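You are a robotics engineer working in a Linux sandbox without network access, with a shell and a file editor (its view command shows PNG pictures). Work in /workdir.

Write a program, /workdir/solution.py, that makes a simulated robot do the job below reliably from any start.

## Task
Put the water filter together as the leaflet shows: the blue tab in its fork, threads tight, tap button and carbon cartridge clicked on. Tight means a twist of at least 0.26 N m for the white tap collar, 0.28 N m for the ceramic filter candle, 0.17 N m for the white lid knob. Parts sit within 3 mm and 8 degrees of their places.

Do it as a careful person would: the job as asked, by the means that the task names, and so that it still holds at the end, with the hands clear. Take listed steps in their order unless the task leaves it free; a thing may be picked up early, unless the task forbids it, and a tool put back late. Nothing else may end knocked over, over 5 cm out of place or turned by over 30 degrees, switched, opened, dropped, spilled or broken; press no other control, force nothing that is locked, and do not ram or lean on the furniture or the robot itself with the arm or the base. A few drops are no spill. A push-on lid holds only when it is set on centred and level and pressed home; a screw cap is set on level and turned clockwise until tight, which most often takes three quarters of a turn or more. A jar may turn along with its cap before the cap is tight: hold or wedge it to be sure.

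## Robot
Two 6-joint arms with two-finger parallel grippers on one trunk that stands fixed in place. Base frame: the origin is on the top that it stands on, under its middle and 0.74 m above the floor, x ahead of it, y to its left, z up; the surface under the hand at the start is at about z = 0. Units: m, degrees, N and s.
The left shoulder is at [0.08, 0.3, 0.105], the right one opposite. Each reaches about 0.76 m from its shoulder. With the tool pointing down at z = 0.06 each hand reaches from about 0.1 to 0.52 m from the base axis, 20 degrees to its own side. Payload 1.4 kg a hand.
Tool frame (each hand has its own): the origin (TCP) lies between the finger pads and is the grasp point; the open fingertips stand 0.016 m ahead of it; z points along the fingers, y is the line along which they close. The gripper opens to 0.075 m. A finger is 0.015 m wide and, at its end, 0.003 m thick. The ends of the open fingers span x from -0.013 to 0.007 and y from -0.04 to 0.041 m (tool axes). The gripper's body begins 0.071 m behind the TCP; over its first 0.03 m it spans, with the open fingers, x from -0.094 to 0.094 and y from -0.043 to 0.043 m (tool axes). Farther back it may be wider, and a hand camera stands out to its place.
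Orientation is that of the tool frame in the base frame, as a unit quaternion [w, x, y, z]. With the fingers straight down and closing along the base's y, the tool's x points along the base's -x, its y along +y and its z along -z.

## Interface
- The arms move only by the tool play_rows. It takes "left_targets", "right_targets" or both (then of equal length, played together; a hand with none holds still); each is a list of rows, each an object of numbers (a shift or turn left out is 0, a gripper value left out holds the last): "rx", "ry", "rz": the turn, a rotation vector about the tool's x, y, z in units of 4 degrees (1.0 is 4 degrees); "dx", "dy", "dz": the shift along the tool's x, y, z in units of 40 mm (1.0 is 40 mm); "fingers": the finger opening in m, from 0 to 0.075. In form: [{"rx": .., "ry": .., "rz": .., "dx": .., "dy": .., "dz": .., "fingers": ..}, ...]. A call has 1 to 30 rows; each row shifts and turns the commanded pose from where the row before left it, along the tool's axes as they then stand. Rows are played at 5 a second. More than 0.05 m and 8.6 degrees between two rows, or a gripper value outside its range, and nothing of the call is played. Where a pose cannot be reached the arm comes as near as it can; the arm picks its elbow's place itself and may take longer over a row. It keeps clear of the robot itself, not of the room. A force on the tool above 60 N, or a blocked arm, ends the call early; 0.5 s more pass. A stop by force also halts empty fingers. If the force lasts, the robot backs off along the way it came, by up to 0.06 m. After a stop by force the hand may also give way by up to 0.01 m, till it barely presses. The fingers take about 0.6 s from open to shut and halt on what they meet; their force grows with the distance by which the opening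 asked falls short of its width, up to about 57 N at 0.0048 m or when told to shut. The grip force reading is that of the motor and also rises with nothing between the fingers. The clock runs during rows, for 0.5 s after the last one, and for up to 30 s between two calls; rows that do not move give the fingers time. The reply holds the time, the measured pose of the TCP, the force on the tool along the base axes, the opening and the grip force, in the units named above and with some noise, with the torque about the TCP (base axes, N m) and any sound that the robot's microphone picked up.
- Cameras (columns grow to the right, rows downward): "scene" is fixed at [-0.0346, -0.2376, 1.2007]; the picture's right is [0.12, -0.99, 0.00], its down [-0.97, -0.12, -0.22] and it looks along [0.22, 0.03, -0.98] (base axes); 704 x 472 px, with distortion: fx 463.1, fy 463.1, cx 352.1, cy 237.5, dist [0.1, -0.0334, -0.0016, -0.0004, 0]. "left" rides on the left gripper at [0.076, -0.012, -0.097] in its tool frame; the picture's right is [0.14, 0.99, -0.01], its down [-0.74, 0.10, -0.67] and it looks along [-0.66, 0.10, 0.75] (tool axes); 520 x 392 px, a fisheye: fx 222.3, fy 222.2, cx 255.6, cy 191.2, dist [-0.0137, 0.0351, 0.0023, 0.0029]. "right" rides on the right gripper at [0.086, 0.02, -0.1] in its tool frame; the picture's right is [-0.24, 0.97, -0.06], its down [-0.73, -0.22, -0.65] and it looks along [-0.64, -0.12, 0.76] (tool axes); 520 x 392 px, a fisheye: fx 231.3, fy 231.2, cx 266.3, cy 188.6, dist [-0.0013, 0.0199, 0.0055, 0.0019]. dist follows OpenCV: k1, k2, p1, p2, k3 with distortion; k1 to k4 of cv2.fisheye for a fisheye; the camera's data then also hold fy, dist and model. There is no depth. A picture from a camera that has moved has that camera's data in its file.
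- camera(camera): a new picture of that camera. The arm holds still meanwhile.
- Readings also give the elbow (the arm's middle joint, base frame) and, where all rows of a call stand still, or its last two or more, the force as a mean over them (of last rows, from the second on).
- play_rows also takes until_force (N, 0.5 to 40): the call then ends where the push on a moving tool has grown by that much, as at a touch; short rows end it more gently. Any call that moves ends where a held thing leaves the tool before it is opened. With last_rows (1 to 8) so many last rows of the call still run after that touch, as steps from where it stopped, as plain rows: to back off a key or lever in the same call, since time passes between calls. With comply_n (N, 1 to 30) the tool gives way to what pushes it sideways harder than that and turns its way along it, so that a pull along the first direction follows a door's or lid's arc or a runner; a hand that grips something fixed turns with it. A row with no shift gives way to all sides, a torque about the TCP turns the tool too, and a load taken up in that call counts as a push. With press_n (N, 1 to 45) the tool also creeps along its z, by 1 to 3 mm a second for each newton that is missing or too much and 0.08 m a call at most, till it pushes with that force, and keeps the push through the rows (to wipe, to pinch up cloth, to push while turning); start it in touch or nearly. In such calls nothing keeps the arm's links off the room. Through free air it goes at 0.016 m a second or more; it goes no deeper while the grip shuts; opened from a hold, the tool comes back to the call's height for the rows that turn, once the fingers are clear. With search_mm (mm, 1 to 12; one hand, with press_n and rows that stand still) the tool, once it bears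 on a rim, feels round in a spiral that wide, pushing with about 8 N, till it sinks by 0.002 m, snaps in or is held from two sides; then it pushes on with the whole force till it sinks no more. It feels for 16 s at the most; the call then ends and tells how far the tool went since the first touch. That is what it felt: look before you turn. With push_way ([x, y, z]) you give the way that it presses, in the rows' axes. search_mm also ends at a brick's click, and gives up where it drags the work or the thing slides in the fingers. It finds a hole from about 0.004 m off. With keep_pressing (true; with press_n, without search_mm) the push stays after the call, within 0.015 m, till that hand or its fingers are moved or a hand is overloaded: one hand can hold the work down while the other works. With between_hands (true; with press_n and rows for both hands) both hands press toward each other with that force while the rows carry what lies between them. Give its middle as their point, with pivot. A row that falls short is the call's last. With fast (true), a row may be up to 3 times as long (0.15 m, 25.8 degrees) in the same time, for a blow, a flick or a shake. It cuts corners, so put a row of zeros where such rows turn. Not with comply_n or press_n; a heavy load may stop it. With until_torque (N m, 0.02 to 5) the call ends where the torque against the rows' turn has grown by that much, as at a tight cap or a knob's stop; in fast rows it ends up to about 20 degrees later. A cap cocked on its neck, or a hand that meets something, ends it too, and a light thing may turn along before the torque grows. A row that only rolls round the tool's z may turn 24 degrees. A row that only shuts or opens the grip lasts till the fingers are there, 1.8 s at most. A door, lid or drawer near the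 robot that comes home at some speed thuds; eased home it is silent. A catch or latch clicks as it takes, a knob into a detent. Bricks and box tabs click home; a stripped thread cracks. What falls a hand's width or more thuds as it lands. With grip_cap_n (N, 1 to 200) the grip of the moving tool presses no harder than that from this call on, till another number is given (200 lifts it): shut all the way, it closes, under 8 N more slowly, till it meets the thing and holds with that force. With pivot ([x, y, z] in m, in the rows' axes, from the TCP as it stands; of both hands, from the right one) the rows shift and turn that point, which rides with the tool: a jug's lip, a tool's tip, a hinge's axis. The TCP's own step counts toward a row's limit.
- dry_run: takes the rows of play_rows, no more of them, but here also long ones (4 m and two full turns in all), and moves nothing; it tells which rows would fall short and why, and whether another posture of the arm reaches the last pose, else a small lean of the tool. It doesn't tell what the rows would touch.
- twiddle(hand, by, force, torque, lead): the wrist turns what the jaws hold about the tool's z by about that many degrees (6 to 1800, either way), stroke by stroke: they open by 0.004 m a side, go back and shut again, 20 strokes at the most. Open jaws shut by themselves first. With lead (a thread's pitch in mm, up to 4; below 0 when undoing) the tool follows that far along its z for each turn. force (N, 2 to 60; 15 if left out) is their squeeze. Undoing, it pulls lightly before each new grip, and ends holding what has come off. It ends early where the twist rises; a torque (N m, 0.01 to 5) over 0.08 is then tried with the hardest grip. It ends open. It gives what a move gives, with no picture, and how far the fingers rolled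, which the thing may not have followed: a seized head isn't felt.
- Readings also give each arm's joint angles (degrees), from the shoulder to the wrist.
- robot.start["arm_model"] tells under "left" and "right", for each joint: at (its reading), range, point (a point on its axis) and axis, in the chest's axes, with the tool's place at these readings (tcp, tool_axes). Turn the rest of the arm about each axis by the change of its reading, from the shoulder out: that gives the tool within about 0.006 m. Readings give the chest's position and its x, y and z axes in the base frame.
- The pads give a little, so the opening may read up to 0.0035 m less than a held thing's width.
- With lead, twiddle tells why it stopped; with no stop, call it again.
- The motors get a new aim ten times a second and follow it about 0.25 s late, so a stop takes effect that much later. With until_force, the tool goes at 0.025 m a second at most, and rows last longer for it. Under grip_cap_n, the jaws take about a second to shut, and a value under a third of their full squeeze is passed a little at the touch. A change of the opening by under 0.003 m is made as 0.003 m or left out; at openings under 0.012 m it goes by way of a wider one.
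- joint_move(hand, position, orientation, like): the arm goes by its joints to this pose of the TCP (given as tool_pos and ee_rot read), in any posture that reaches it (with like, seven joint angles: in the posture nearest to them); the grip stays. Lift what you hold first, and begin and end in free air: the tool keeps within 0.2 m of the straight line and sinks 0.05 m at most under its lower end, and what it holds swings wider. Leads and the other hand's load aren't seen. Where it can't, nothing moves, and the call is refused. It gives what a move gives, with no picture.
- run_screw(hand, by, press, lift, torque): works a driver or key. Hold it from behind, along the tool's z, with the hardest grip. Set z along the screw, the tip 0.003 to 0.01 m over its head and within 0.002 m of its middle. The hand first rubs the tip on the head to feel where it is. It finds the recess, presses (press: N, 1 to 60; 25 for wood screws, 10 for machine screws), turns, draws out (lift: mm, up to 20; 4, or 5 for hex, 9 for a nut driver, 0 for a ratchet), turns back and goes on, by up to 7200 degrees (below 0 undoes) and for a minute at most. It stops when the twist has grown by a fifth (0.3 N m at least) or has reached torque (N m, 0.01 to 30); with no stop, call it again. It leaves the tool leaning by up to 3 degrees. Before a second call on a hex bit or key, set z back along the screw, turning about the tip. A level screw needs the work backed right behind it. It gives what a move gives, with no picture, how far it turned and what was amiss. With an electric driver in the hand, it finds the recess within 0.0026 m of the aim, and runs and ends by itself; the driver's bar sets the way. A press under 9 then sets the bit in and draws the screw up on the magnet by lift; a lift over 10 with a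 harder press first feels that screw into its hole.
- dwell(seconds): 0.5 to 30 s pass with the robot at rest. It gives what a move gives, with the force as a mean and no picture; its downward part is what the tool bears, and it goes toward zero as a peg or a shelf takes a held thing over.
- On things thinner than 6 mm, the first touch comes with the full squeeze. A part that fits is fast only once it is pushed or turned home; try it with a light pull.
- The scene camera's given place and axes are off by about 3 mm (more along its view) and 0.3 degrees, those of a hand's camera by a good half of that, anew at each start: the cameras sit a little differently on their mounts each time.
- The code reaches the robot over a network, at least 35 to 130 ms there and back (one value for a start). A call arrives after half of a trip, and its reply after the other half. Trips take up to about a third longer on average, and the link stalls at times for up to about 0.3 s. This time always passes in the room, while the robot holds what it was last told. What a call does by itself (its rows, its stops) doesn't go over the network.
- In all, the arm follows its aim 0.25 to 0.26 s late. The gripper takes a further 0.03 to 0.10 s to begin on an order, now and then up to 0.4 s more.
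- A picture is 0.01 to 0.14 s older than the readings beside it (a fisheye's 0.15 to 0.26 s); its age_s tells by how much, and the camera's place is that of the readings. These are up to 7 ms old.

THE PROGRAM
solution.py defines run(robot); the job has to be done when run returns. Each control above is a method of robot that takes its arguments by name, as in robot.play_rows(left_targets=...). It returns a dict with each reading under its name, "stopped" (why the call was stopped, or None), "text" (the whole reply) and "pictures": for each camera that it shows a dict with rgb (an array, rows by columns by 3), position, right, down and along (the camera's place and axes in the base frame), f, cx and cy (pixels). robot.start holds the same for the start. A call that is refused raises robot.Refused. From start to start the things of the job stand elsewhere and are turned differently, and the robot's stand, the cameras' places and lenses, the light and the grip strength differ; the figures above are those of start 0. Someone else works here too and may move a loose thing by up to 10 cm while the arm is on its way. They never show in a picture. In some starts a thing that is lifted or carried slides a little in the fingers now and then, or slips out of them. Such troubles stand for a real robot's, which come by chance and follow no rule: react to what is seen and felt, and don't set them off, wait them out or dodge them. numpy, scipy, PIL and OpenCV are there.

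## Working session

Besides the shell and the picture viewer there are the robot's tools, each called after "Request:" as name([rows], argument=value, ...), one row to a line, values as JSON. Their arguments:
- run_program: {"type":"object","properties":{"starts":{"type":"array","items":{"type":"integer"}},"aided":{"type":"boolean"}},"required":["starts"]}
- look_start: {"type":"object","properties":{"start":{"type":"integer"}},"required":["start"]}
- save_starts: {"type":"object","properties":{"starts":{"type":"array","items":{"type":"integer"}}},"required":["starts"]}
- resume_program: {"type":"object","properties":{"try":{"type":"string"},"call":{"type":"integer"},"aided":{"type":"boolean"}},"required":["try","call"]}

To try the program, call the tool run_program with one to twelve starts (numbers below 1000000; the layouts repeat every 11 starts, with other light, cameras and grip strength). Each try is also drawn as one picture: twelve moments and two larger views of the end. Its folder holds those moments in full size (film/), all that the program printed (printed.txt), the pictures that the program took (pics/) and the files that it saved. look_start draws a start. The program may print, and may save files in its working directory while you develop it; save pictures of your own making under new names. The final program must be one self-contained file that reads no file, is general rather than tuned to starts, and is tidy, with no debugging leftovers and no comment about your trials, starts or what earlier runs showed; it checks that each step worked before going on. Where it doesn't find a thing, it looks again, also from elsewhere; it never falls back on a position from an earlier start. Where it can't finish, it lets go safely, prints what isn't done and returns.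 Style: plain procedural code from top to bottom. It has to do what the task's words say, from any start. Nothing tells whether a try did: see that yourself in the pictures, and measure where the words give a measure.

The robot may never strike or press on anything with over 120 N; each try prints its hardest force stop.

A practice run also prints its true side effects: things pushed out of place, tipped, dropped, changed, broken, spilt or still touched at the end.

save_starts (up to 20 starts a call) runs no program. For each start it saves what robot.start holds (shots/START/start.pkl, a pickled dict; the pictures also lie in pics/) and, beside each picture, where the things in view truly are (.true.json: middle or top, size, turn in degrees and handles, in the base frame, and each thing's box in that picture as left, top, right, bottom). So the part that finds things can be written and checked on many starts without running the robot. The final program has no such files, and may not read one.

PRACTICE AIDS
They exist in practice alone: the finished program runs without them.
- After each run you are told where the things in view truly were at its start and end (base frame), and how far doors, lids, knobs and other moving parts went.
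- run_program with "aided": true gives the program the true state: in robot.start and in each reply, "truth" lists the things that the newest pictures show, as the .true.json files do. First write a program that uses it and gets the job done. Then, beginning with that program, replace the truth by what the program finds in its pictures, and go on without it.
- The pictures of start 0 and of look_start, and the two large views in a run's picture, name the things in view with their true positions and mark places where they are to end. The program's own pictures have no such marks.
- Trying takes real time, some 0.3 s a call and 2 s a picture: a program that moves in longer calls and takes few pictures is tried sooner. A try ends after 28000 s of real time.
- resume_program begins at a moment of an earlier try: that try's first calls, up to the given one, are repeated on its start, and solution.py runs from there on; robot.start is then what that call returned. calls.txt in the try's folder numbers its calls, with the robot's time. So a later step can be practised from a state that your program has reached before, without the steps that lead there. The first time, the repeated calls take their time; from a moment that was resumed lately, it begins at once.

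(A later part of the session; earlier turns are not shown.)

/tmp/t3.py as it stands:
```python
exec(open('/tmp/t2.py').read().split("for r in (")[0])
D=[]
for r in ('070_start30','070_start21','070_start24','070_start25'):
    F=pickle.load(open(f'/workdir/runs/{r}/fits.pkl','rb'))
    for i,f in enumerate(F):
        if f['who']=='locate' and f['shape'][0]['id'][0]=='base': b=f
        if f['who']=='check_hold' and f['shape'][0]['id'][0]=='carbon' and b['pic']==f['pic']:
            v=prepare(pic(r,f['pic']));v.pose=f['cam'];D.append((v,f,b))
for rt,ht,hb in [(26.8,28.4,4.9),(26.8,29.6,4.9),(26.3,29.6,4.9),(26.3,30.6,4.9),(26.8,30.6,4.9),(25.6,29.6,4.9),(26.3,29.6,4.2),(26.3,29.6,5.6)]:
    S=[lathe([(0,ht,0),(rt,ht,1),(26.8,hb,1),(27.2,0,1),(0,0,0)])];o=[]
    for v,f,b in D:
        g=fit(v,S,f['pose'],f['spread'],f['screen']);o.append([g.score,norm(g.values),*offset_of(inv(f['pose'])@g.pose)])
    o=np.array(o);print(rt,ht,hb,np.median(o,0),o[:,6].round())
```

```bash
cd /workdir && ls && wc src/*.py && cat src/g_look.py
```

```text
__pycache__
dev
exp
old
pics
runs
shots
solution.py
src
start0
    92    341   2584 src/a_geom.py
   124    920   6861 src/b_bodies.py
   172   1230   9111 src/c_vision.py
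    91    925   5822 src/d_shapes.py
   120    867   6251 src/e_arm.py
   233   1528  11423 src/f_motion.py
   155    967   7466 src/g_look.py
   359   2687  19937 src/h_scene.py
   254   2105  15028 src/i_plan.py
    99    720   5664 src/i_search.py
   176    958   7553 src/j_hands.py
   372   2531  18671 src/k_build.py
    96    390   3292 src/z_run.py
  2343  16169 119663 total


# ---------------------------------------------------------------- looking with a hand's camera

LEAST, GOOD = 0.3, 0.5  # the agreement of a thing's edges at which it counts as seen, and as well seen


def take_up(view):
    """Places a hand's view where the filter now expects it, and makes it the one that the filter learns from."""
    forget(slice(view.arm.block.stop - 6, view.arm.block.stop), PLAY_DOUBT)
    view.pose = true_tool(view.arm, view.joints) @ view.arm.mount
    return view


def snap(arm):
    """A view from the hand's camera."""
    view = prepare(cell.robot.camera(camera=arm.name)["pictures"][arm.name])
    view.arm, view.joints = arm, joints_of(arm, view.pose @ inv(arm.bracket))
    return take_up(view)


def screen_for(view, thing):
    """What may hide the thing from the view: the hands, their loads and the other things."""
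    arm, tool = view.arm, view.pose @ inv(view.arm.mount)
    screen = placed(gripper_shape(arm.opening), tool) + arm_shape(other(arm))
    if arm.load and arm.load is not thing:
        screen += placed(arm.load.shape, tool @ arm.load.hold)
    return sum((placed(it.shape, it.pose) for it in standing() if it is not thing and norm((it.pose - tool)[:3, 3]) < 400), screen)


def watch(thing, doubt):
    """Makes a loose thing the one in view, its place known only to within doubt."""
    cell.watched = thing
    forget(THING, [doubt, doubt, doubt * (1.0 if lies(thing.pose) else 0.6)])


def corrected(thing, change):
    """The thing's pose after this change of the filter's state."""
    x, y, turn = change[BASE] if thing is cell.base else change[THING] * (thing is cell.watched)
    place = thing.pose[:3, 3]
    return (shift(*place + (x, y, change[TABLE])) @ spin("z", turn) @ shift(*-place) @ thing.pose
            @ grow(1 + change[SIZE] / 100))


def coloured(view, kind, pose, screen):
    """Whether the seal shows red at this pose, or a washer black; their edges alone are easily mistaken."""
    if kind not in ("seal", "washer"):
        return True
    points = apply(pose, circle(12.8, 4.6, 24))
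    seen = ~hidden(screen, points, view.pose[:3, 3])
    red, green, blue = sample(view.rgb, to_pixels(view, apply(inv(view.pose), points))[None])[0].T
    return (seen & (red > 1.4 * np.maximum(green, blue) if kind == "seal" else green < 0.4)).sum() > 0.7 * seen.sum()


def best_fit(view, thing, pose, spreads):
    """Fits the thing with wider and wider spreads, till one fits well. Gives the fit and its spread's number."""
    screen, best, most = screen_for(view, thing) + placed(thing.cover, pose), (None, None), 0.0
    for number, spread in enumerate(spreads):
        found = fit(view, thing.face, pose, spread, screen)
        merit = found.score - 0.007 * found.values @ found.values - 0.07 * number
        if found.score > LEAST + 0.05 * number and merit > max(most, LEAST - 0.1):
            best, most = ((found, number), merit) if coloured(view, thing.kind, found.pose, screen) else (best, most)
        if most > GOOD - 0.04:
            break
    return best


def locate(view, thing):
    """Fits a thing that rests on the table, and lets the filter learn from it. Gives the fit, or None."""
    forget(LOOKS, np.array([20, 30, 30]) / thing.face[0]["high"][0])
    arm, before = view.arm, cell.errors.copy()

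    def seen(camera, where):
        return grow(1 / size_of(where)) @ inv(camera) @ where

    def expected(errors):
        size, *leans = errors[LOOKS]
        where = corrected(thing, errors - before) @ nudge([0, 0, 0, *leans, 0]) @ grow(1 + size / 100)
        return seen(true_tool(arm, view.joints, errors) @ arm.mount, where)

    back, place = inv(expected(before)), BASE if thing is cell.base else THING
    slopes = slopes_of(lambda errors: offset_of(back @ expected(errors)), before)
    slacks = [np.array([1, 1, 0.5]) * slack for slack in ((0, 4, 14) if thing is cell.base else (0, 14))]
    spreads = [np.linalg.cholesky(slopes @ cell.doubt @ slopes.T + slopes[:, place] * slack ** 2 @ slopes[:, place].T)
               for slack in slacks]
    found, number = best_fit(view, thing, thing.pose, spreads)
    if not found:
        return None
    loosen(place, slacks[number])
    gain = cell.doubt @ slopes.T @ inv(spreads[number].T)
    measured = offset_of(back @ seen(view.pose, found.pose))
    for _ in range(3):
        missing = measured - offset_of(back @ expected(cell.errors))
        cell.errors = cell.errors + gain @ np.linalg.solve(spreads[number], missing)
    cell.doubt = cell.doubt - gain @ (np.eye(6) - found.doubt) @ gain.T
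    view.pose = true_tool(arm, view.joints) @ arm.mount
    change = cell.errors - before
    growth = grow(1 + change[SIZE] / 100)
    cell.size *= growth[0, 0]
    for it in cell.things:
        it.pose, it.hold, it.grasped = corrected(it, change), it.hold @ growth, it.grasped @ growth
    return found


def see_base(arm):
    """Takes a picture and finds the filter in it. Gives the view."""
    view = snap(arm)
    if not locate(view, cell.base):
        raise Lost("the filter's base is not where it was seen")
    return view


def check_hold(view):
    """Fits the hand's load and notes how it sits in the fingers; it may have slid since it was grasped."""
    arm, thing = view.arm, view.arm.load
    tool = view.pose @ inv(arm.mount)
    axes, grip = thing.grasped[:3, :3].T / size_of(thing.grasped), apply(inv(thing.grasped), (0, 0, 6))
    ray = grip - apply(inv(thing.grasped), arm.mount[:3, 3])
    seeming = np.r_[ray * 0.25 / thing.face[0]["high"][0], 0, 0, 0]
    spreads = []
    for slide in (1.0, 3.5):
        turns = axes * (1.0, 2.5 * slide, 1.0)
        spreads.append(np.c_[np.block([[axes * (1.2 * slide, 0.6, 1.2 * slide), np.cross(grip, np.radians(turns.T)).T],
                                       [np.zeros((3, 3)), turns]]), seeming])
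    spec = PARTS[thing.kind]
    squash = np.diag([1, np.clip(arm.opening / (spec.width * cell.size - 0.5), 0.5, 1) ** spec.flat, 1, 1])  # rubber gives
    found, number = best_fit(view, thing, tool @ squash @ thing.grasped, spreads)
    if found:
        thing.hold = thing.grasped @ nudge(spreads[number][:, :6] @ found.values[:6])
        thing.grasped = thing.hold if number else thing.grasped
    return found


def new_thing(kind, pose):
    """shape: all its bodies; face: those that it is recognised by; cover: those that only hide the face;
    hold: its pose in the tool's axes while held."""
    cell.count += 1
    return SimpleNamespace(number=cell.count, kind=kind, shape=SHAPES[kind], face=SHAPES[kind], cover=[], pose=pose,
                           hold=np.eye(4), grasped=np.eye(4), stopovers=0, fast=False)


def calibrate(arm):
    """Looks at the base from several sides, so that the filter knows the arm's errors there."""
    park(other(arm))
    for swing, tilt, back, side in ((0, 35, 50, 0), (30, 20, 70, 50), (-35, 45, 40, -50), (0, 50, 130, 0), (0, 25, 20, 0)):
        middle = cell.base.pose[:3, 3]
        heading = bearing(middle - arm.foot[:3, 3]) + swing * arm.side
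        back += max(norm(middle - arm.foot[:3, 3]) - 520, 0)
        point = apply(shift(*middle) @ spin("z", heading), (-back, side * arm.side, 185))
        goals = np.array([tool_at(point, heading, tilt + more) for more in (0, 10, 20, 30)])
        good = merits(arm, goals, (0,), arm.opening, obstacles()) > 12
        if good.any():
            travel(arm, goals[good][0])
            see_base(arm)
    arm.calibrated = True
```

```bash
cd /workdir && cat /tmp/t4.py; grep -n "carbon" src/*.py
```

```text
exec(open('/tmp/t3.py').read().split("for rt,ht")[0])
for m in (0,3):
  for v,f,b in D:
    if m: v.field[silhouette(v,placed(b['shape'][-1:],b['found'].pose),3)&~silhouette(v,placed(f['shape'],f['pose']),m)]=0
  for rt,ht,hb,w in [(26.8,28.4,4.9,1),(26.1,29.3,5.3,1)]:
    for k in (0.35,3.5):
      S=[lathe([(0,ht,0),(rt,ht,1),(26.8,hb,1),(27.2,0,w),(0,0,0)])];o=[]
      for v,f,b in D:
        g=fit(v,S,f['pose'],f['spread']*([1,1,1,1,k,1,1] if k<1 else [k,1,k,1,k,1,1]),f['screen']);o.append([g.score-0.007*g.values@g.values,offset_of(inv(f['pose'])@g.pose)[4]])
      o=np.array(o);print(m,rt,k,(o[:,0]*100).round().astype(int),o[:,1].round().astype(int))
src/d_shapes.py:22:    "carbon": [lathe([(0, 29.6, 0), (24.5, 29.6, 0), (26.8, 28.4, 1), (26.8, 4.9, 1), (27.2, 0, 1), (0, 0, 0)])],
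src/d_shapes.py:38:         "collar": (0, 90, 180), "button": (0, 90, 180), "mineral": (0, 90), "carbon": (0, 90), "seal": (0, 90), "washer": (0, 90)}
src/h_scene.py:33:    "carbon": (1, 0.28, 0.45, [(26.8, 28.4)], [(8, 29.6, MOTTLED), (20, 29.6, MOTTLED), (40, 20, PLAIN)]),
src/i_plan.py:19:    "carbon": part(76.6, 85.8, 11.5, 18, 7, 53.6, (-8, 10, 32), 40),
src/k_build.py:7:WIDE, CLICKING = ("deck", "tank", "lid"), ("button", "carbon")
src/k_build.py:10:PUSHES = {"button": (6, CLICKS), "carbon": (6, CLICKS), "seal": (22.6, (8, 11, 15, 20, 26)), "spindle": (0, (6,)),
src/k_build.py:27:    if load.kind == "carbon":  # the rim of the cartridge below is not to be taken for its own
```

```bash
cd /workdir && cat src/k_build.py src/z_run.py
```

```text
# ---------------------------------------------------------------- building the filter

# the twist that is tight, the push while tightening, and the degrees after which the thread must have run out
TWISTS = {"collar": (0.26, 9, 1200), "candle": (0.28, 24, 1200), "knob": (0.17, 18, 1900)}
WIDE, CLICKING = ("deck", "tank", "lid"), ("button", "carbon")
CLICKS = (20, 28, 35, 42, 47.5)
# the opening of the fingers that push a part home, and the forces
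PUSHES = {"button": (6, CLICKS), "carbon": (6, CLICKS), "seal": (22.6, (8, 11, 15, 20, 26)), "spindle": (0, (6,)),
          "mineral": (6, (10, 18, 28, 40)), "washer": (18, (7, 12)), "sleeve": (40, (6, 9))}


def seated(arm, seat):
    """The tool's pose with its load in the seat."""
    return cell.base.pose @ seat @ inv(arm.load.hold)


def load_offset(arm, seat, joints=None):
    """How the load stands off the seat: a shift and a turn in the seat's axes."""
    return offset_of(inv(cell.base.pose @ seat) @ true_tool(arm, joints) @ arm.load.hold)


def off_seat(view, seat):
    """How the load stands off the seat in this view."""
    arm, load = view.arm, view.arm.load
    if load.kind == "carbon":  # the rim of the cartridge below is not to be taken for its own
        own, below = placed(load.shape, true_tool(arm) @ load.hold), placed(cell.built[-1:], cell.base.pose)
        view.field[silhouette(view, below, 3) & ~silhouette(view, own, 4)] = 0
    if not check_hold(view):
        raise Trouble(f"the {load.kind} does not show in the fingers")
    return load_offset(arm, seat)


def align(arm, seat, height):
    """Brings the load to this height above the seat, by eye. A small part in a leaning hand slides ahead
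    when it lands, so it is brought in a little short."""
    bottom = (true_tool(arm) @ arm.load.hold)[:3, 3]
    giving = true_tool(arm, arm.joints - strain(arm, arm.joints, bottom, -5 * UP)) @ arm.load.hold
    slide = (inv(cell.base.pose @ seat)[:3, :3] @ (giving[:3, 3] - bottom))[:2]
    seat = seat @ shift(*-0.3 * slide * max(1 - 6 / norm(slide), 0) * (arm.load.kind in TWISTS))
    for count, gain in enumerate((1, 1, 0.6, 0.5)):
        off = off_seat(see_base(arm), seat)
        if norm(off[3:5]) > 6 and merits(arm, seated(arm, seat)[None], (height, height + 9), arm.opening, obstacles()) == -np.inf:
            raise Trouble(f"the {arm.load.kind} has slid too far in the fingers")
        if count and norm(off[:2]) < 0.7 and norm(off[3:]) < 1 and (arm.load.kind != "deck" or abs(off[5]) < 0.3):
            break
        hop(arm, shift(z=height + 3 * (count == 0)) @ seated(arm, seat @ shift(*off[:2] * (1 - gain))))


def goes_in(offs):
    """For offsets from a seat (x, y, turn): the chances that the part's rim, and that the deck's tab, go in."""
    return expit(5 - 4.5 * norm(offs[..., :2])), expit(5 - 4.5 * np.abs(offs[..., 1] + 1.7 * offs[..., 2]))


def felt_side(arm, seat, free_force, free_torque):
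    """Toward which side a wide load is off, by where it bears on the rim: a vector in the seat's axes."""
    lever = (true_tool(arm) - true_tool(arm) @ arm.load.hold)[:3, 3]
    force = arm.force - free_force
    bears = np.cross(UP, 1000 * (arm.torque - free_torque) + np.cross(lever, force)) / max(force[2], 2)
    side = (inv(cell.base.pose @ seat)[:3, :3] @ bears)[:2] / max(norm(bears), 60)
    return side * (-1 if arm.load.kind == "tank" else 1)


def peck(arm, seat):
    """Sets the load down again and again, each time where it is likeliest to go in, till it does."""
    kind, spec = arm.load.kind, PARTS[arm.load.kind]
    counts = np.array([1, 1, kind == "deck"])
    rng = np.random.default_rng(len(arm.shunned))
    errors = rng.standard_t(4, (2000, 3)) * (1.0, 1.0, 0.5) * counts  # that the eye may make
    belief = np.ones(len(errors))
    for _ in range(16):
        before, free = arm.joints, (arm.force, arm.torque)
        if lower(arm, seated(arm, seat)) < 0.75 * spec.caught * cell.size and norm(load_offset(arm, seat)[:2]) < 5:
            return
        side, view = felt_side(arm, seat, *free) * (kind in WIDE), snap(arm)
        locate(view, cell.base)
        off = off_seat(view, seat)
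        if off[2] < spec.caught and norm(off[:2]) > (5 if kind in TWISTS else 7):
            raise Trouble(f"the {kind} slid past its place")
        if off[2] < spec.caught:
            return
        place, rests = cell.base.pose @ seat, off[[0, 1, 5]] * counts
        landed = load_offset(arm, seat, before)[[0, 1, 5]] * counts
        offs = np.linspace(landed, rests, 7)[1:, None] + errors
        rim, tab = goes_in(offs)
        belief *= 1.15 - (rim * tab ** counts[2]).max(0)
        belief *= np.exp(2 * ((1 - rim[-1]) * (offs[-1, :, :2] @ side) / norm(offs[-1, :, :2]) + counts[2] * rim[-1] * side[0]))
        aims = -rng.choice(errors, 300, p=belief / belief.sum())
        rim, tab = goes_in(aims[:, None] + errors)
        x, y, turn = aims[((rim * tab ** counts[2]) @ belief).argmax()] - (0.7 * landed + 0.3 * rests)
        hop(arm, place @ shift(x, y, 7) @ spin("z", turn) @ inv(place) @ true_tool(arm))
    arm.shunned.append((arm.joints, 20, 10))
    raise Trouble(f"the {kind} does not go into its place")


def put_in(arm, seat):
    """Lowers the load into its place, as far as it goes with a light push."""
    spec = PARTS[arm.load.kind]
    height = (spec.rim - spec.seat) * cell.size + 4
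    travel(arm, shift(z=height + 9) @ seated(arm, seat))
    if arm.load.kind == "tank":  # it passes the candles with room to spare, and the deck shows only from lower down
        settle(arm, shift(z=height + 9) @ seated(arm, seat), 2)
        height = 10
        if press(arm, 4, 30) < 65:
            raise Lost("the tank does not pass the candles")
    align(arm, seat, height)
    if arm.load.kind != "seal":
        return peck(arm, seat)
    lower(arm, seated(arm, seat), 2)  # it is squashed in the fingers, so it is laid on top of the neck and let spring back
    play(arm, [row(fingers=opening) for opening in np.arange(arm.opening, 31 * cell.size, 3.1)[1:] for _ in range(2)])


def fingertips(seat):
    """A function that gives the tool's pose with its fingertips at a height above the seat."""
    return lambda turn, tilt, height=0: (cell.base.pose @ seat @ spin("z", turn) @ shift(z=height) @ grow(1 / cell.size)
                                         @ spin("y", -tilt) @ DOWN @ shift(-5.5, 0, -16))


def start_seal(seat):
    """Works the seal onto the top of the tap's neck. The tap's body is as wide as the seal, so fingers that shut
    on it bring the seal to the middle. Then they press it level with the neck's top."""
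    tips, wide = fingertips(seat), PARTS["seal"].width * cell.size + 8
    arm, tilt, turn, stroke = best_hand(tips, (8, 14, 20, 28), (-6, 15, 36), wide, True)
    turns = turn - np.linspace(0, min(stroke, 100), 3)
    park(other(arm))
    travel(arm, tips(turn, tilt, 36), wide)
    if askew(seat_fit(see_base(arm), "seal", seat)):
        return
    for turn in turns:
        move(arm, tips(turn, tilt, -6) @ shift(3), 8)
        play(arm, [row(fingers=0)] * 3 + [row(fingers=wide)] * 2, grip_cap_n=5)
    for turn in turns[::-2]:
        rise(arm, tips(turn, tilt, 34)[2, 3] - true_tool(arm)[2, 3])
        move(arm, tips(turn, tilt, 34))
        set_fingers(arm, 19 * cell.size, 3, grip_cap_n=200)
        if askew(seat_fit(see_base(arm), "seal", seat)):
            break
        hop(arm, tips(turn, tilt, 28))
        lower(arm, tips(turn, tilt, 16), 4)
    rise(arm, 20)


def push_home(kind, seat):
    """Pushes the part down with the fingertips, harder and harder; one that clicks on, till it clicks. Gives the arm."""
    opening, forces = PUSHES[kind]
    tips, start = fingertips(seat @ shift(z=SHAPES[kind][0]["high"][2])), PARTS[kind].caught + 4
    arm, tilt, turn, _ = best_hand(tips, (8, 14, 20, 28, 36, 44), (0, start + 12), opening + 3, False)
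    park(other(arm))
    travel(arm, tips(turn, tilt, start + 12))
    if askew(seat_fit(see_base(arm), kind, seat)):
        return arm
    set_fingers(arm, opening * cell.size, 3, grip_cap_n=200)
    settle(arm, tips(turn, tilt, start), 0.4)
    inward = -apply(cell.base.pose, seat[:3, 3] * (1, 1, 0)) + cell.base.pose[:3, 3]
    if lower(arm, tips(turn, tilt), 5) > 8 and kind == "seal":  # a fingertip rests on the neck
        play(arm, [row(fingers=arm.opening + 3.1)] * 12, press_n=4, push_way=push_way(arm))
        lower(arm, tips(turn, tilt), 5)
    for force in forces:
        bear(arm, apply(true_tool(arm), (5.5, 0, 16)), force, [0] * 5, inward / 650 - UP)
        if clicked() or kind not in CLICKING and true_tool(arm)[2, 3] < tips(turn, tilt, 1)[2, 3]:
            break
    rise(arm, HOVER)
    set_fingers(arm, 45, 2)
    return arm


def clicked():
    return "snap" in cell.heard or "click" in cell.heard


def twist(arm, kind, seat, degrees, firmly=False):
    """Turns the part in the fingers clockwise, by this much at most. Tells whether it is tight now.
    For the last bit, or all the way if firmly, the hand bears down hard, so that nothing turns along."""
    tight, hard_push, _ = TWISTS[kind]
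    start, push = true_tool(arm), hard_push if firmly else 7
    centre = np.r_[apply(cell.base.pose, seat[:3, 3])[:2], apply(start, (0, 0, 8))[2]]
    bear(arm, centre, push, [0])
    if not bear(arm, centre, push, np.linspace(0, -degrees, int(degrees / 7.5) + 2)[1:], until_torque=0.55 * tight):
        return False
    for count in range(20):
        felt = (arm.torque + np.cross(true_tool(arm)[:3, 3] - centre, arm.force) / 1000)[2]
        wanting = 1.4 * tight + 0.05 - felt
        if count and wanting < 0:
            return True
        if -offset_of(true_tool(arm) @ inv(start))[5] > degrees - 4 or count > 3 and felt < 0.6 * tight:
            break
        bear(arm, centre, hard_push, [-np.clip(1 + 10 * wanting, 1.5, 3.5) * (count > 0)] * 3)
    return False


def wall_grasp(arm, around):
    """The arm's best pinch on the base's wall, well clear of the shape around: its turn, tilt and way; or None."""
    options = [(tilt, way) for tilt in PARTS["base's wall"].tilts for way in (0, 180)]
    tools = np.array([grasp_of("base's wall", cell.base.pose, TURNS, tilt, way) for tilt, way in options])
    merit = merits(arm, tools, (0, HOVER), 30, obstacles() + around)
    merit += 0.05 * norm(tools[..., :3, 3] - apply(cell.base.pose, (0, TAP_Y, 0)))
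    i, j = np.unravel_index(merit.argmax(), merit.shape)
    return (TURNS[j], *options[i]) if merit.max() > 12 else None


def hold_base(arm, around):
    """The arm holds the base by its wall, so that it cannot swing round its tap."""
    if not (pinch := wall_grasp(arm, around)):
        return park(arm)
    if not arm.calibrated:
        calibrate(arm)
    travel(arm, shift(z=HOVER) @ grasp_of("base's wall", cell.base.pose, *pinch), 30)
    see_base(arm)
    move(arm, shift(z=HOVER * 0.8) @ grasp_of("base's wall", cell.base.pose, *pinch))
    settle(arm, grasp_of("base's wall", cell.base.pose, *pinch), 1)
    grip(arm, "base's wall")


def screw(kind, seat):
    """Screws the part down, stroke by stroke, till it is tight. Gives the arm."""
    name = "candle's top" if kind == "candle" else kind
    width = PARTS[name].width * cell.size

    def grasp(turn, tilt, height=3):
        return grasp_of(name, cell.base.pose @ seat @ shift(z=height), turn, tilt)

    arm, tilt, turn, stroke = best_hand(grasp, PARTS[name].tilts, (0, 20), width + 14, True)
    if kind == "collar":
        postures = joints_for(arm, grasp(turn - np.linspace(0, stroke, 4), tilt, 15))
        hold_base(other(arm), sum((arm_shape(arm, joints) for joints in postures), []))
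    else:
        park(other(arm))
    travel(arm, grasp(turn, tilt, 30), width + 14)
    before, height = cell.base.pose, 5
    for done in np.arange(0, TWISTS[kind][2] + 900, stroke):
        loosen(BASE, (1, 1, 1))
        off = seat_fit(see_base(arm), kind, seat)
        height = height if off is None else np.clip(off[2] - 2, 3, 12)
        dragged = -offset_of(inv(before) @ cell.base.pose)[5]
        if dragged > 40:
            break
        rows = rows_through(arm, joints_for(arm, line(true_tool(arm), grasp(turn, tilt, height), 8.0)))
        play(arm, rows + [row(), row(fingers=width - 8)], grip_cap_n=200)
        if not width - 5 < arm.opening < width + 4:
            raise Trouble(f"the fingers missed the {kind}")
        if twist(arm, kind, seat, stroke, dragged > 8 or done > TWISTS[kind][2]):
            for hand in (arm, other(arm)) if kind == "collar" else (arm,):
                let_go(hand)
            return arm
        rows, arm.strain = easing(arm) + [row(fingers=width + 14)], 0.0
        back = offset_of(grasp(turn, tilt) @ inv(true_tool(arm)))[5]
        turns = np.linspace(turn - back, turn, int(abs(back) / 14) + 2)[1:]
        play(arm, rows + rows_through(arm, joints_for(arm, grasp(turns, tilt, height + 1)), pace=1.8), fast=True)
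    rise(arm, HOVER)
    raise Trouble(f"the {kind} does not get tight")


def present(view, kind, found, screen):
    """Whether a fit on the filter is borne out: by its colour, or because the edges that the part would hide don't show."""
    if PARTS[kind].flat:
        return coloured(view, kind, found.pose, screen)
    edges = visible_edges(view, cell.built, cell.base.pose, screen)
    behind = hidden(placed(SHAPES[kind], found.pose), apply(cell.base.pose, edges[0]), view.pose[:3, 3])
    return found.score > agreement(view, [each[behind] for each in edges], cell.base.pose) + 0.08


def seat_fit(view, kind, seat):
    """How far the part sits off its seat, as a shift and a turn; None if it shows neither there nor stuck above it."""
    screen, best, most = screen_for(view, cell.base) + placed(cell.built, cell.base.pose), None, LEAST
    spread = np.array([1.0, 1.0, 3, 1.5, 1.5, 3 if kind == "deck" else 0.01] if kind in WIDE else [0.7, 0.7, 4, 3, 3, 0.01])
    guesses = [shift(z=height) for height in np.arange(0, PARTS[kind].caught + 3, 9)]
    guesses += [spin("z", turn) @ shift(4.5, 0, 13) @ spin("y", 48) @ spin("z", -turn) for turn in TURNS[::4] if kind == "seal"]
    for number, guess in enumerate(guesses):
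        found = fit(view, SHAPES[kind], cell.base.pose @ seat @ guess, spread * (2, 2, 1, 3, 3, 1) ** np.sign(number), screen)
        off, merit = offset_of(inv(cell.base.pose @ seat) @ found.pose), found.score - 0.08 * (number > 0)
        if merit > most and off[2] > -6 and present(view, kind, found, screen):
            best, most = off, merit
    return best


def seat_check(arm, kind, seat):
    loosen(BASE, (1.5, 1.5, 1))
    view = snap(arm)
    locate(view, cell.base)
    return seat_fit(view, kind, seat)


def askew(off):
    return off is not None and norm(off[3:5]) > 28


def sits(off):
    return off is not None and abs(off[2]) < 2.4 and norm(off[3:5]) < 7


def inspect(kind, seat, arm=None):
    """Looks how the part sits: from where this arm is, and unless it sits well, from two other sides."""
    tips = fingertips(seat @ shift(z=SHAPES[kind][0]["high"][2] + PARTS[kind].caught + 14))
    show_on_filter(kind, seat)
    offs = [seat_check(arm, kind, seat)] if arm else []
    if not any(map(sits, offs)):
        with suppress(Trouble):
            arm, tilt, turn, stroke = best_hand(tips, (20, 32, 44, 56, 68), (0,), 45, True)
            park(other(arm))
            for turn in (turn, turn - stroke):
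                travel(arm, tips(turn, tilt), 45)
                offs.append(seat_check(arm, kind, seat))
    offs = [off for off in offs if off is not None]
    return np.median(offs, 0) if offs else None


def show_on_filter(kind=None, seat=None):
    """Gives the filter the shape of what is built, and of a part that rests on it still loose."""
    loose = placed(SHAPES[kind], seat @ shift(z=0 if cell.loose.fast else 3)) if kind else []
    cell.base.shape, cell.base.cover = cell.built + loose, loose * (kind in WIDE)
    cell.base.face = cell.built[cell.covered:] + loose * (kind in TWISTS)


def add_to_filter(kind, seat, off):
    """From now on the part belongs to the filter's shape. What comes on a wide part goes by where that part lies."""
    if kind in WIDE:
        play_in_seat = shift(*off[:2]) @ spin("z", off[5])
        cell.base.pose, cell.built = cell.base.pose @ play_in_seat, placed(cell.built, inv(play_in_seat))
    cell.covered = len(cell.built) if kind in ("deck", "lid") else cell.covered
    cell.built = cell.built + placed(SHAPES[kind], seat)
    cell.fitted, cell.loose = cell.fitted + [kind], None
    show_on_filter()


def place(kind, seat):
    """Brings a part to its seat and lets go of it, after a first stroke if it is one to screw on. Gives the arm."""
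    plan = fetch(kind, cell.base.pose @ seat)
    arm, cell.heard = plan.arm, ""
    loosen(BASE, (0.4, 0.4, 0.15))
    put_in(arm, seat @ spin("z", plan.put * (kind != "deck")))
    cell.things.remove(arm.load)
    cell.loose, arm.load = arm.load, None
    cell.loose.fast = twist(arm, kind, seat, plan.stroke) if kind in TWISTS else kind in CLICKING and clicked()
    show_on_filter(kind, seat)
    let_go(arm)
    return arm


def take_off(seat, off):
    """Takes a part that sits badly off the filter again."""
    thing = cell.loose
    thing.pose, thing.fast = cell.base.pose @ seat @ nudge([*off[:3], *off[3:] * 42 / max(norm(off[3:]), 42)]), False
    show_on_filter()
    plan = planner(thing, thing.pose, cell.base.pose @ seat, True)(thing.pose)
    if plan and thing.kind not in TWISTS:
        park(other(plan.arm))
        travel(plan.arm, shift(z=HOVER) @ grasp_of(thing.kind, thing.pose, plan.pick, plan.tilt, plan.way), open_width(thing.kind))
        take(thing, plan)
        cell.things.append(thing)
        cell.loose = None


def fasten(kind, seat, arm):
    """Screws or clicks the part on, or pushes it down if it sticks, and checks that it sits in its place."""
    thing, clicks = cell.loose, kind in CLICKING
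    for count in range(3):
        if kind in TWISTS and not thing.fast:
            arm, thing.fast = screw(kind, seat), True
        elif kind in PUSHES and not thing.fast and (count or clicks or kind == "seal"):
            if kind == "seal":
                start_seal(seat)
            arm, thing.fast = push_home(kind, seat), clicks and clicked()
        off = inspect(kind, seat, arm)
        if thing.fast and (off is None or off[2] < 4) or sits(off) and (not clicks or count == 2):
            return add_to_filter(kind, seat, off)
        if off is None:
            raise Lost(f"the {kind} does not show in its place")
        if kind not in PUSHES or askew(off):
            break
    take_off(seat, off)
    raise Trouble(f"the {kind} did not sit well")


# ---------------------------------------------------------------- the job

ATTEMPTS = 8
STEPS = [(kind, stud) for kind in PARTS if kind in MARKS for stud in range(MARKS[kind][0])]


def begin(robot):
    set_up(robot)
    cell.clutter = [box((-100, 900), (-1200, 1200), (-10, 130)), box((600, 900), (-1200, 1200), (0, 400))]
    for arm in cell.arms:
        rise(arm, 50)
    survey()
    if not cell.base:
        raise Trouble("the filter's base is not to be seen")
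    cell.studs = sorted(STUDS, key=lambda stud: -sum(norm(apply(cell.base.pose, (*stud, 0)) - arm.foot[:3, 3]) for arm in cell.arms))


def put_aside(arm):
    """Sets the load down on the bare table."""
    thing = arm.load
    turns = np.zeros(1) if lies(thing.pose) or thing.kind == "deck" else TURNS
    for pose in free_places(thing):
        merit = merits(arm, pose @ spin("z", turns) @ inv(thing.hold), (0, HOVER), arm.opening + 13, obstacles())
        if merit.max() > 8:
            return set_down(arm, pose, turns[merit.argmax()])
    raise Trouble(f"there is no room to set the {thing.kind} down")


def lift_hands():
    """Opens the hands that hold nothing, and lifts both clear."""
    for arm in cell.arms:
        if not holds(arm):
            set_fingers(arm, arm.opening + 13, 3)
        rise(arm, min(130 if arm.load else 60, max(340 - true_tool(arm)[2, 3], 30)))


def find_again(kinds):
    """Looks over the table, and searches for a part of each of these kinds if one is missing."""
    scene = survey()
    for kind in kinds:
        if cell.base and missing(kind):
            search(kind, scene)
            cell.mistaken, cell.toppled = [], cell.toppled - {kind}


def recover(kind):
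    """After a mishap: lifts the hands clear, finds what has gone astray and sets down what a hand still holds."""
    lift_hands()
    find_again([kind] * (not cell.loose))
    for arm in cell.arms:
        if arm.load:
            put_aside(arm)


def do_step(kind, stud):
    """Fits one part, with some more tries if anything goes wrong."""
    seat = seat_of(kind, stud)
    for attempt in range(ATTEMPTS):
        try:
            if attempt:
                recover(kind)
            if not cell.base:
                raise Lost("the filter's base is not to be seen")
            if cell.loose and inspect(kind, seat) is None:
                find_again([kind])
                cell.loose = cell.loose if missing(kind) else None
            show_on_filter(cell.loose and kind, seat)
            return fasten(kind, seat, None if cell.loose else place(kind, seat))
        except Trouble as trouble:
            print(f"{kind}: {trouble}")
    raise Trouble(f"the {kind} could not be fitted")


def finish():
    """Sets down what a hand still holds and takes both hands away."""
    lift_hands()
    for arm in cell.arms:
        if arm.load:
            put_aside(arm)
        park(arm)


def run(robot):
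    try:
        begin(robot)
        for kind, stud in STEPS:
            do_step(kind, stud)
        print("The filter is put together.")
    except Trouble as trouble:
        print(f"Stopped: {trouble}. Not done:", ", ".join(kind for kind, _ in STEPS[len(cell.fitted):]))
    try:
        finish()
    except Trouble as trouble:
        print(f"The hands stay where they are: {trouble}")
```

```bash
cd /workdir && cat src/j_hands.py src/i_search.py; cat /tmp/t3.py
```

```text
# ---------------------------------------------------------------- picking up and setting down

STIFFNESS = np.radians([350, 350, 350, 15, 15, 12]) * 1000  # of the joints, in N mm a degree


def push_way(arm, way=-UP):
    """This direction of the room in the axes of the arm's rows."""
    here, there = links(arm, joints_for(arm, np.array([shift(*way * step) @ true_tool(arm) for step in (0, 10)])))[3]
    step = (inv(here) @ there)[:3, 3]
    return (step / norm(step)).tolist()


def press(arm, force, rows):
    """Goes down till the hand pushes with this light force. Gives how far it sank."""
    before = true_tool(arm)[2, 3]
    play(arm, [row()] * rows, press_n=force, push_way=push_way(arm))
    return before - true_tool(arm)[2, 3]


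def strain(arm, joints, point, force):
    """By how much the soft joints give at these readings, when the hand pushes on the point with this force."""
    held = apply(inv(true_tool(arm, joints)), point)
    return np.degrees(force @ slopes_of(lambda q: apply(true_tool(arm, q), held), joints)) / STIFFNESS


def bear(arm, point, force, turns, way=-UP, **options):
    """Pushes squarely on the point while the hand swings round it through these turns; the push stays on.
    The joints are sent on by as much as they give. Tells whether a torque ended the swing."""
    joints = joints_for(arm, shift(*point) @ spin("z", np.array(turns, float)) @ shift(*-point) @ true_tool(arm))
    strained = np.clip([q + strain(arm, q, point, force * way / norm(way)) for q in joints], LOW, HIGH)
    stopped = play(arm, rows_through(arm, strained), press_n=force - 2.5, push_way=push_way(arm, way), **options)
    arm.strain = 0.0 if stopped else strained[-1] - joints[-1]
    return stopped


def lower(arm, goal, force=4):
    """Lets the hand down gently to the goal's height, or till it rests. Gives how far above the goal it ends."""
    for _ in range(6):
        left = true_tool(arm)[2, 3] - goal[2, 3]
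        rows = int(np.clip(left / 2 + 3, 4, 30))
        sunk = press(arm, force, rows)
        if left - sunk < 0.5 or sunk < 0.2 * rows:
            break
    return true_tool(arm)[2, 3] - goal[2, 3]


def grip(arm, kind, slanting=False):
    set_fingers(arm, 0, 4, grip_cap_n=PARTS[kind].squeeze)
    if not (-19 if PARTS[kind].flat else -7) < arm.opening - PARTS[kind].width * cell.size < (22 if slanting else 4):
        raise Trouble(f"the fingers missed the {kind}")


def go_above(thing, plan):
    """Takes the hand above its grasp, by eye. Tells whether the plan still holds there."""
    arm, planned = plan.arm, thing.pose

    def above(height):
        return shift(z=height) @ grasp_of(thing.kind, thing.pose, plan.pick, plan.tilt, plan.way)

    park(other(arm))
    travel(arm, above(HOVER), open_width(thing.kind, plan.way))
    watch(thing, 8)
    for count in range(4):
        view, cell.last_seen = snap(arm), place_of(thing.kind, thing.pose)
        found = locate(view, thing)
        rival = not count and thing.kind in LEANS and examine(view, thing, place_of(thing.kind, thing.pose), 5 if found else 15)
        if rival and rival.score > max(GOOD - 0.05, found.score + 0.08 if found else 0):  # it rests another way
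            thing.pose = rival.pose
            return False
        if not found:
            cell.things.remove(thing)
            cell.mistaken.append(thing)
            raise Lost(f"the {thing.kind} is not where it was seen")
        off = offset_of(inv(planned) @ thing.pose)
        margin = joint_margin(joints_for(arm, np.array([above(0), above(HOVER)]))).min()
        if norm(off[:3]) > (16 if plan.merit > 20 else 6) or norm(off[3:]) > 8 or margin < 0:
            return False
        if norm(true_tool(arm)[:2, 3] - above(0)[:2, 3]) < 4:
            break
        move(arm, above(HOVER * 0.8))
    return not barred(arm, above(0))


def take(thing, plan):
    """Goes down on the thing from above it, grips it and lifts it. For a flat thing, the fingers feel for the table."""
    arm, spec = plan.arm, PARTS[thing.kind]
    aim = grasp = grasp_of(thing.kind, thing.pose, plan.pick, plan.tilt, plan.way)
    if spec.flat and thing is not cell.loose:
        move(arm, shift(z=4) @ grasp, 8.0)
        aim = shift(z=lower(arm, shift(z=-6) @ grasp, 3) - 6) @ grasp
        if norm((true_tool(arm) - aim)[:3, 3]) > 1.2:
            hop(arm, aim)
    else:
        move(arm, grasp, 8.0)
        settle(arm, grasp @ shift(z=2 * spec.flat), 0.8)
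    off = offset_of(inv(true_tool(arm)) @ aim)
    thing.hold = nudge(off * (1, 0, 1, 0, 1, 0)) @ inv(grasp) @ thing.pose @ spin("z", plan.pick)
    thing.grasped = thing.hold = thing.hold @ spin("z", -plan.pick * (thing.kind == "deck"))
    grip(arm, thing.kind, plan.way % 180)
    arm.load = thing
    rise(arm, HOVER)
    if not holds(arm):
        raise Lost(f"the {thing.kind} did not come along")


def holds(arm):
    """Whether the hand still has its load. A thin wall is not felt between the fingers, so it has to show."""
    spec = arm.load and PARTS[arm.load.kind]
    if spec and not (check_hold(snap(arm)) if spec.aside else arm.opening > 0.3 * spec.width):
        lose(arm.load)
    return bool(arm.load)


def let_go(arm, height=HOVER):
    set_fingers(arm, arm.opening + 13, 3)
    arm.load = None
    rise(arm, height)


def set_down(arm, pose, turn):
    """Sets the load down on the table at this pose, with the hand at this turn round it."""
    thing = arm.load
    for _ in range(2):
        goal = pose @ spin("z", turn * (thing.kind != "deck")) @ inv(thing.hold)
        travel(arm, shift(z=25) @ goal)
        before = thing.hold
        check_hold(snap(arm))
        if norm(offset_of(inv(before) @ thing.hold)) < 4:
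            break
    lower(arm, shift(z=-5) @ goal)
    thing.pose, thing.stopovers = pose, thing.stopovers + 1
    let_go(arm)
    view = snap(arm)
    if lies(pose) and (found := examine(view, thing, place_of(thing.kind, pose), 10)) and found.score > LEAST:
        thing.pose = found.pose
    watch(thing, 3)
    locate(view, thing)


def drag(thing):
    """Drags a part out of a corner, if the fingertips get there."""
    cell.last_seen, cell.mistaken = place_of(thing.kind, thing.pose), cell.mistaken + [thing]
    if not (plan := best_drag(thing)):
        return
    arm, hand, way = plan
    park(other(arm))
    travel(arm, shift(*place_of(thing.kind, thing.pose) + 20 * UP) @ hand, 0)
    watch(thing, 5)
    if locate(snap(arm), thing):
        start = shift(*place_of(thing.kind, thing.pose)) @ hand
        settle(arm, shift(z=12) @ start, 1)
        lower(arm, shift(z=-6) @ start, 2)
        path = joints_for(arm, line(true_tool(arm), shift(*way) @ true_tool(arm), 3.0))
        play(arm, rows_through(arm, path), press_n=2, push_way=push_way(arm))
        rise(arm, HOVER)


def fetch(kind, goal):
    """Picks up a part of this kind so that it can be put at the goal, by way of a stopover if need be."""
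    for _ in range(12):
        if not any(thing.kind == kind for thing in cell.things):
            raise Lost(f"no {kind} is to be seen")
        thing, plan, stopover = next_carry(kind, goal)
        if not plan:
            drag(thing)
            raise Lost(f"the {lose(thing)} lay where no hand could grip it")
        if stopover is None and not plan.arm.calibrated:
            calibrate(plan.arm)
        if go_above(thing, plan):
            take(thing, plan)
            if stopover is None:
                return plan
            set_down(plan.arm, stopover, plan.put)
    raise Trouble(f"the {kind} cannot be picked up")


# ---------------------------------------------------------------- searching for a part that has gone astray

def grounded(places):
    """The places at the height where a thing would come to rest: on the table or on a wide part."""
    heights = np.full(places.shape[:-1], cell.errors[TABLE])
    for body in sum((placed(thing.shape, thing.pose) for thing in standing()), []):
        if "corners" in body and body["high"][0] > 60 and not body["clear"]:
            size, top = size_of(body["pose"]), body["corners"][:body["corners"][:, 0].argmax() + 1]
            radii = norm(places[..., :2] - body["pose"][:2, 3]) / size
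            level = body["pose"][2, 3] + size * np.interp(np.maximum(radii, 35), top[:, 0], top[:, 1])
            heights = np.where(radii < 82, np.maximum(heights, level), heights)
    return places * (1, 1, 0) + heights[..., None] * UP


def novelty(view):
    """For each pixel of a scene view, how much it speaks for a stray part: most where something new shows,
    less where the first view was hidden, little where this one is."""
    first = cell.first_view
    small = sum((placed(thing.shape, thing.pose) for thing in standing() if thing.shape[0]["high"][0] < 60), [])
    vacated = ndimage.binary_dilation(view.valid > first.valid, iterations=3)
    comparable = (view.unhidden & first.unhidden > 0) & (view.valid == first.valid) & ~vacated
    new = changed(view) & comparable & ~silhouette(view, placed(cell.built[:1] + cell.built[2:], cell.base.pose))
    cases = [silhouette(view, small), new & ndimage.binary_dilation(view.busy, iterations=2), view.busy & vacated & (view.valid > 0),
             new | view.busy | (view.valid == 0)]
    return np.select(cases, np.float32([0, 1, 0.6, 0.1]))


def likely_places(view, signs):
    """The places where a stray part may be; first those with the most signs of it, and near the last part seen."""
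    places = grounded(MAP[::2, ::2].reshape(-1, 3))
    pixels = to_pixels(view, apply(inv(view.pose), places + 6 * UP)).reshape(-1, len(MAP[0, ::2]), 2)
    chance = sample(ndimage.gaussian_filter(signs, 4), pixels).ravel()
    able = (chance > 0.05) & (distances(STAND + cell.clutter[1:], places + 6 * UP) > 5) & (places[:, 0] > 0)
    merit = np.where(able, 900 * np.minimum(chance, 0.4 + 0.3 * chance) - norm(places - cell.last_seen), -np.inf)
    found = []
    while merit.max() > -np.inf and len(found) < 70:
        found.append(places[merit.argmax()])
        merit[norm(places - found[-1]) < 40] = -np.inf
    return np.array(found)


def look_at(place):
    """A view of the place from the hand that gets a good one, or None."""
    tools = np.concatenate([tool_at(place, TURNS[::2], tilt) @ shift(z=-back) for tilt in (-20, 0, 20, 40) for back in (70, 130, 220)])
    around, found = obstacles(), []
    for arm in cell.arms:
        cameras = (tools @ arm.mount)[:, :3, 3]
        merit = merits(arm, tools, (0,), 75, around, place) - 0.04 * norm((cameras - place) * (2, 2, 1)) - 100 * bool(arm.load)
        found.append((merit.max(), arm, tools[merit.argmax()]))
    merit, arm, tool = max(found, key=lambda each: each[0])
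    with suppress(Trouble):
        if merit > -10:
            park(other(arm))
            travel(arm, tool, 75)
            return snap(arm)


def examine(view, thing, place, doubt):
    """The best fit of the thing near the place, whichever way it rests there; or None.
    A fit counts less if it lies far off or is mostly hidden."""
    screen, fits = screen_for(view, thing), []
    for angle in LEANS.get(thing.kind, (0,)):
        turnable = angle % 180 or thing.kind == "deck"
        for turn in range(0, 360, 20 if turnable else 360):
            pose = resting(thing.kind, place, turn, angle)
            slopes = slopes_of(lambda v: offset_of(inv(pose) @ resting(thing.kind, place + (*v[:2], 0), turn + v[2], angle)), np.zeros(3))
            found = fit(view, thing.shape, pose, slopes * (doubt, doubt, 7 if turnable else 0.01), screen)
            showing, whole = (len(visible_edges(view, thing.shape, found.pose, before)[0]) for before in (screen, []))
            found.score = found.score * min(2 * showing / whole, 1) - 0.007 * found.values @ found.values
            fits += [found] if coloured(view, thing.kind, found.pose, screen) else []
    return max(fits, key=lambda found: found.score, default=None)


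def search(kind, scene):
    """Looks for a part of this kind with the hands' cameras, at the places that the scene view leaves in doubt."""
    thing, signs, most = new_thing(kind, None), novelty(scene), LEAST + 0.08
    places = likely_places(scene, signs)

    def merit(found):
        if not (found and apart(kind, found.pose)):
            return 0
        return found.score + 0.2 * sample(signs, to_pixels(scene, apply(inv(scene.pose) @ found.pose, skin(thing.shape)))[None]).mean()

    for _ in range(12):
        if most > GOOD or not len(places):
            break
        view, near = look_at(places[0]), norm(places - places[0]) < 75
        for place in places[near] if view else ():
            if most < GOOD and merit(found := examine(view, thing, place, 11)) > most - 0.05:
                place = grounded(place_of(kind, found.pose))
                if merit(found := (nearer := look_at(place)) and examine(nearer, thing, place, 5)) > most:
                    thing.pose, most = found.pose, merit(found)
        places = places[~near]
    if thing.pose is not None:
        cell.things.append(thing)
        under = distances(placed(thing.shape, thing.pose), MAP + place_of(kind, thing.pose) * UP + 3 * UP) < 14
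        cell.clutter[0] = heap((cell.clutter[0]["map"] == 0) & ~under, 45)
exec(open('/tmp/t2.py').read().split("for r in (")[0])
D=[]
for r in ('070_start30','070_start21','070_start24','070_start25'):
    F=pickle.load(open(f'/workdir/runs/{r}/fits.pkl','rb'))
    for i,f in enumerate(F):
        if f['who']=='locate' and f['shape'][0]['id'][0]=='base': b=f
        if f['who']=='check_hold' and f['shape'][0]['id'][0]=='carbon' and b['pic']==f['pic']:
            v=prepare(pic(r,f['pic']));v.pose=f['cam'];D.append((v,f,b))
for rt,ht,hb in [(26.8,28.4,4.9),(26.8,29.6,4.9),(26.3,29.6,4.9),(26.3,30.6,4.9),(26.8,30.6,4.9),(25.6,29.6,4.9),(26.3,29.6,4.2),(26.3,29.6,5.6)]:
    S=[lathe([(0,ht,0),(rt,ht,1),(26.8,hb,1),(27.2,0,1),(0,0,0)])];o=[]
    for v,f,b in D:
        g=fit(v,S,f['pose'],f['spread'],f['screen']);o.append([g.score,norm(g.values),*offset_of(inv(f['pose'])@g.pose)])
    o=np.array(o);print(rt,ht,hb,np.median(o,0),o[:,6].round())
```

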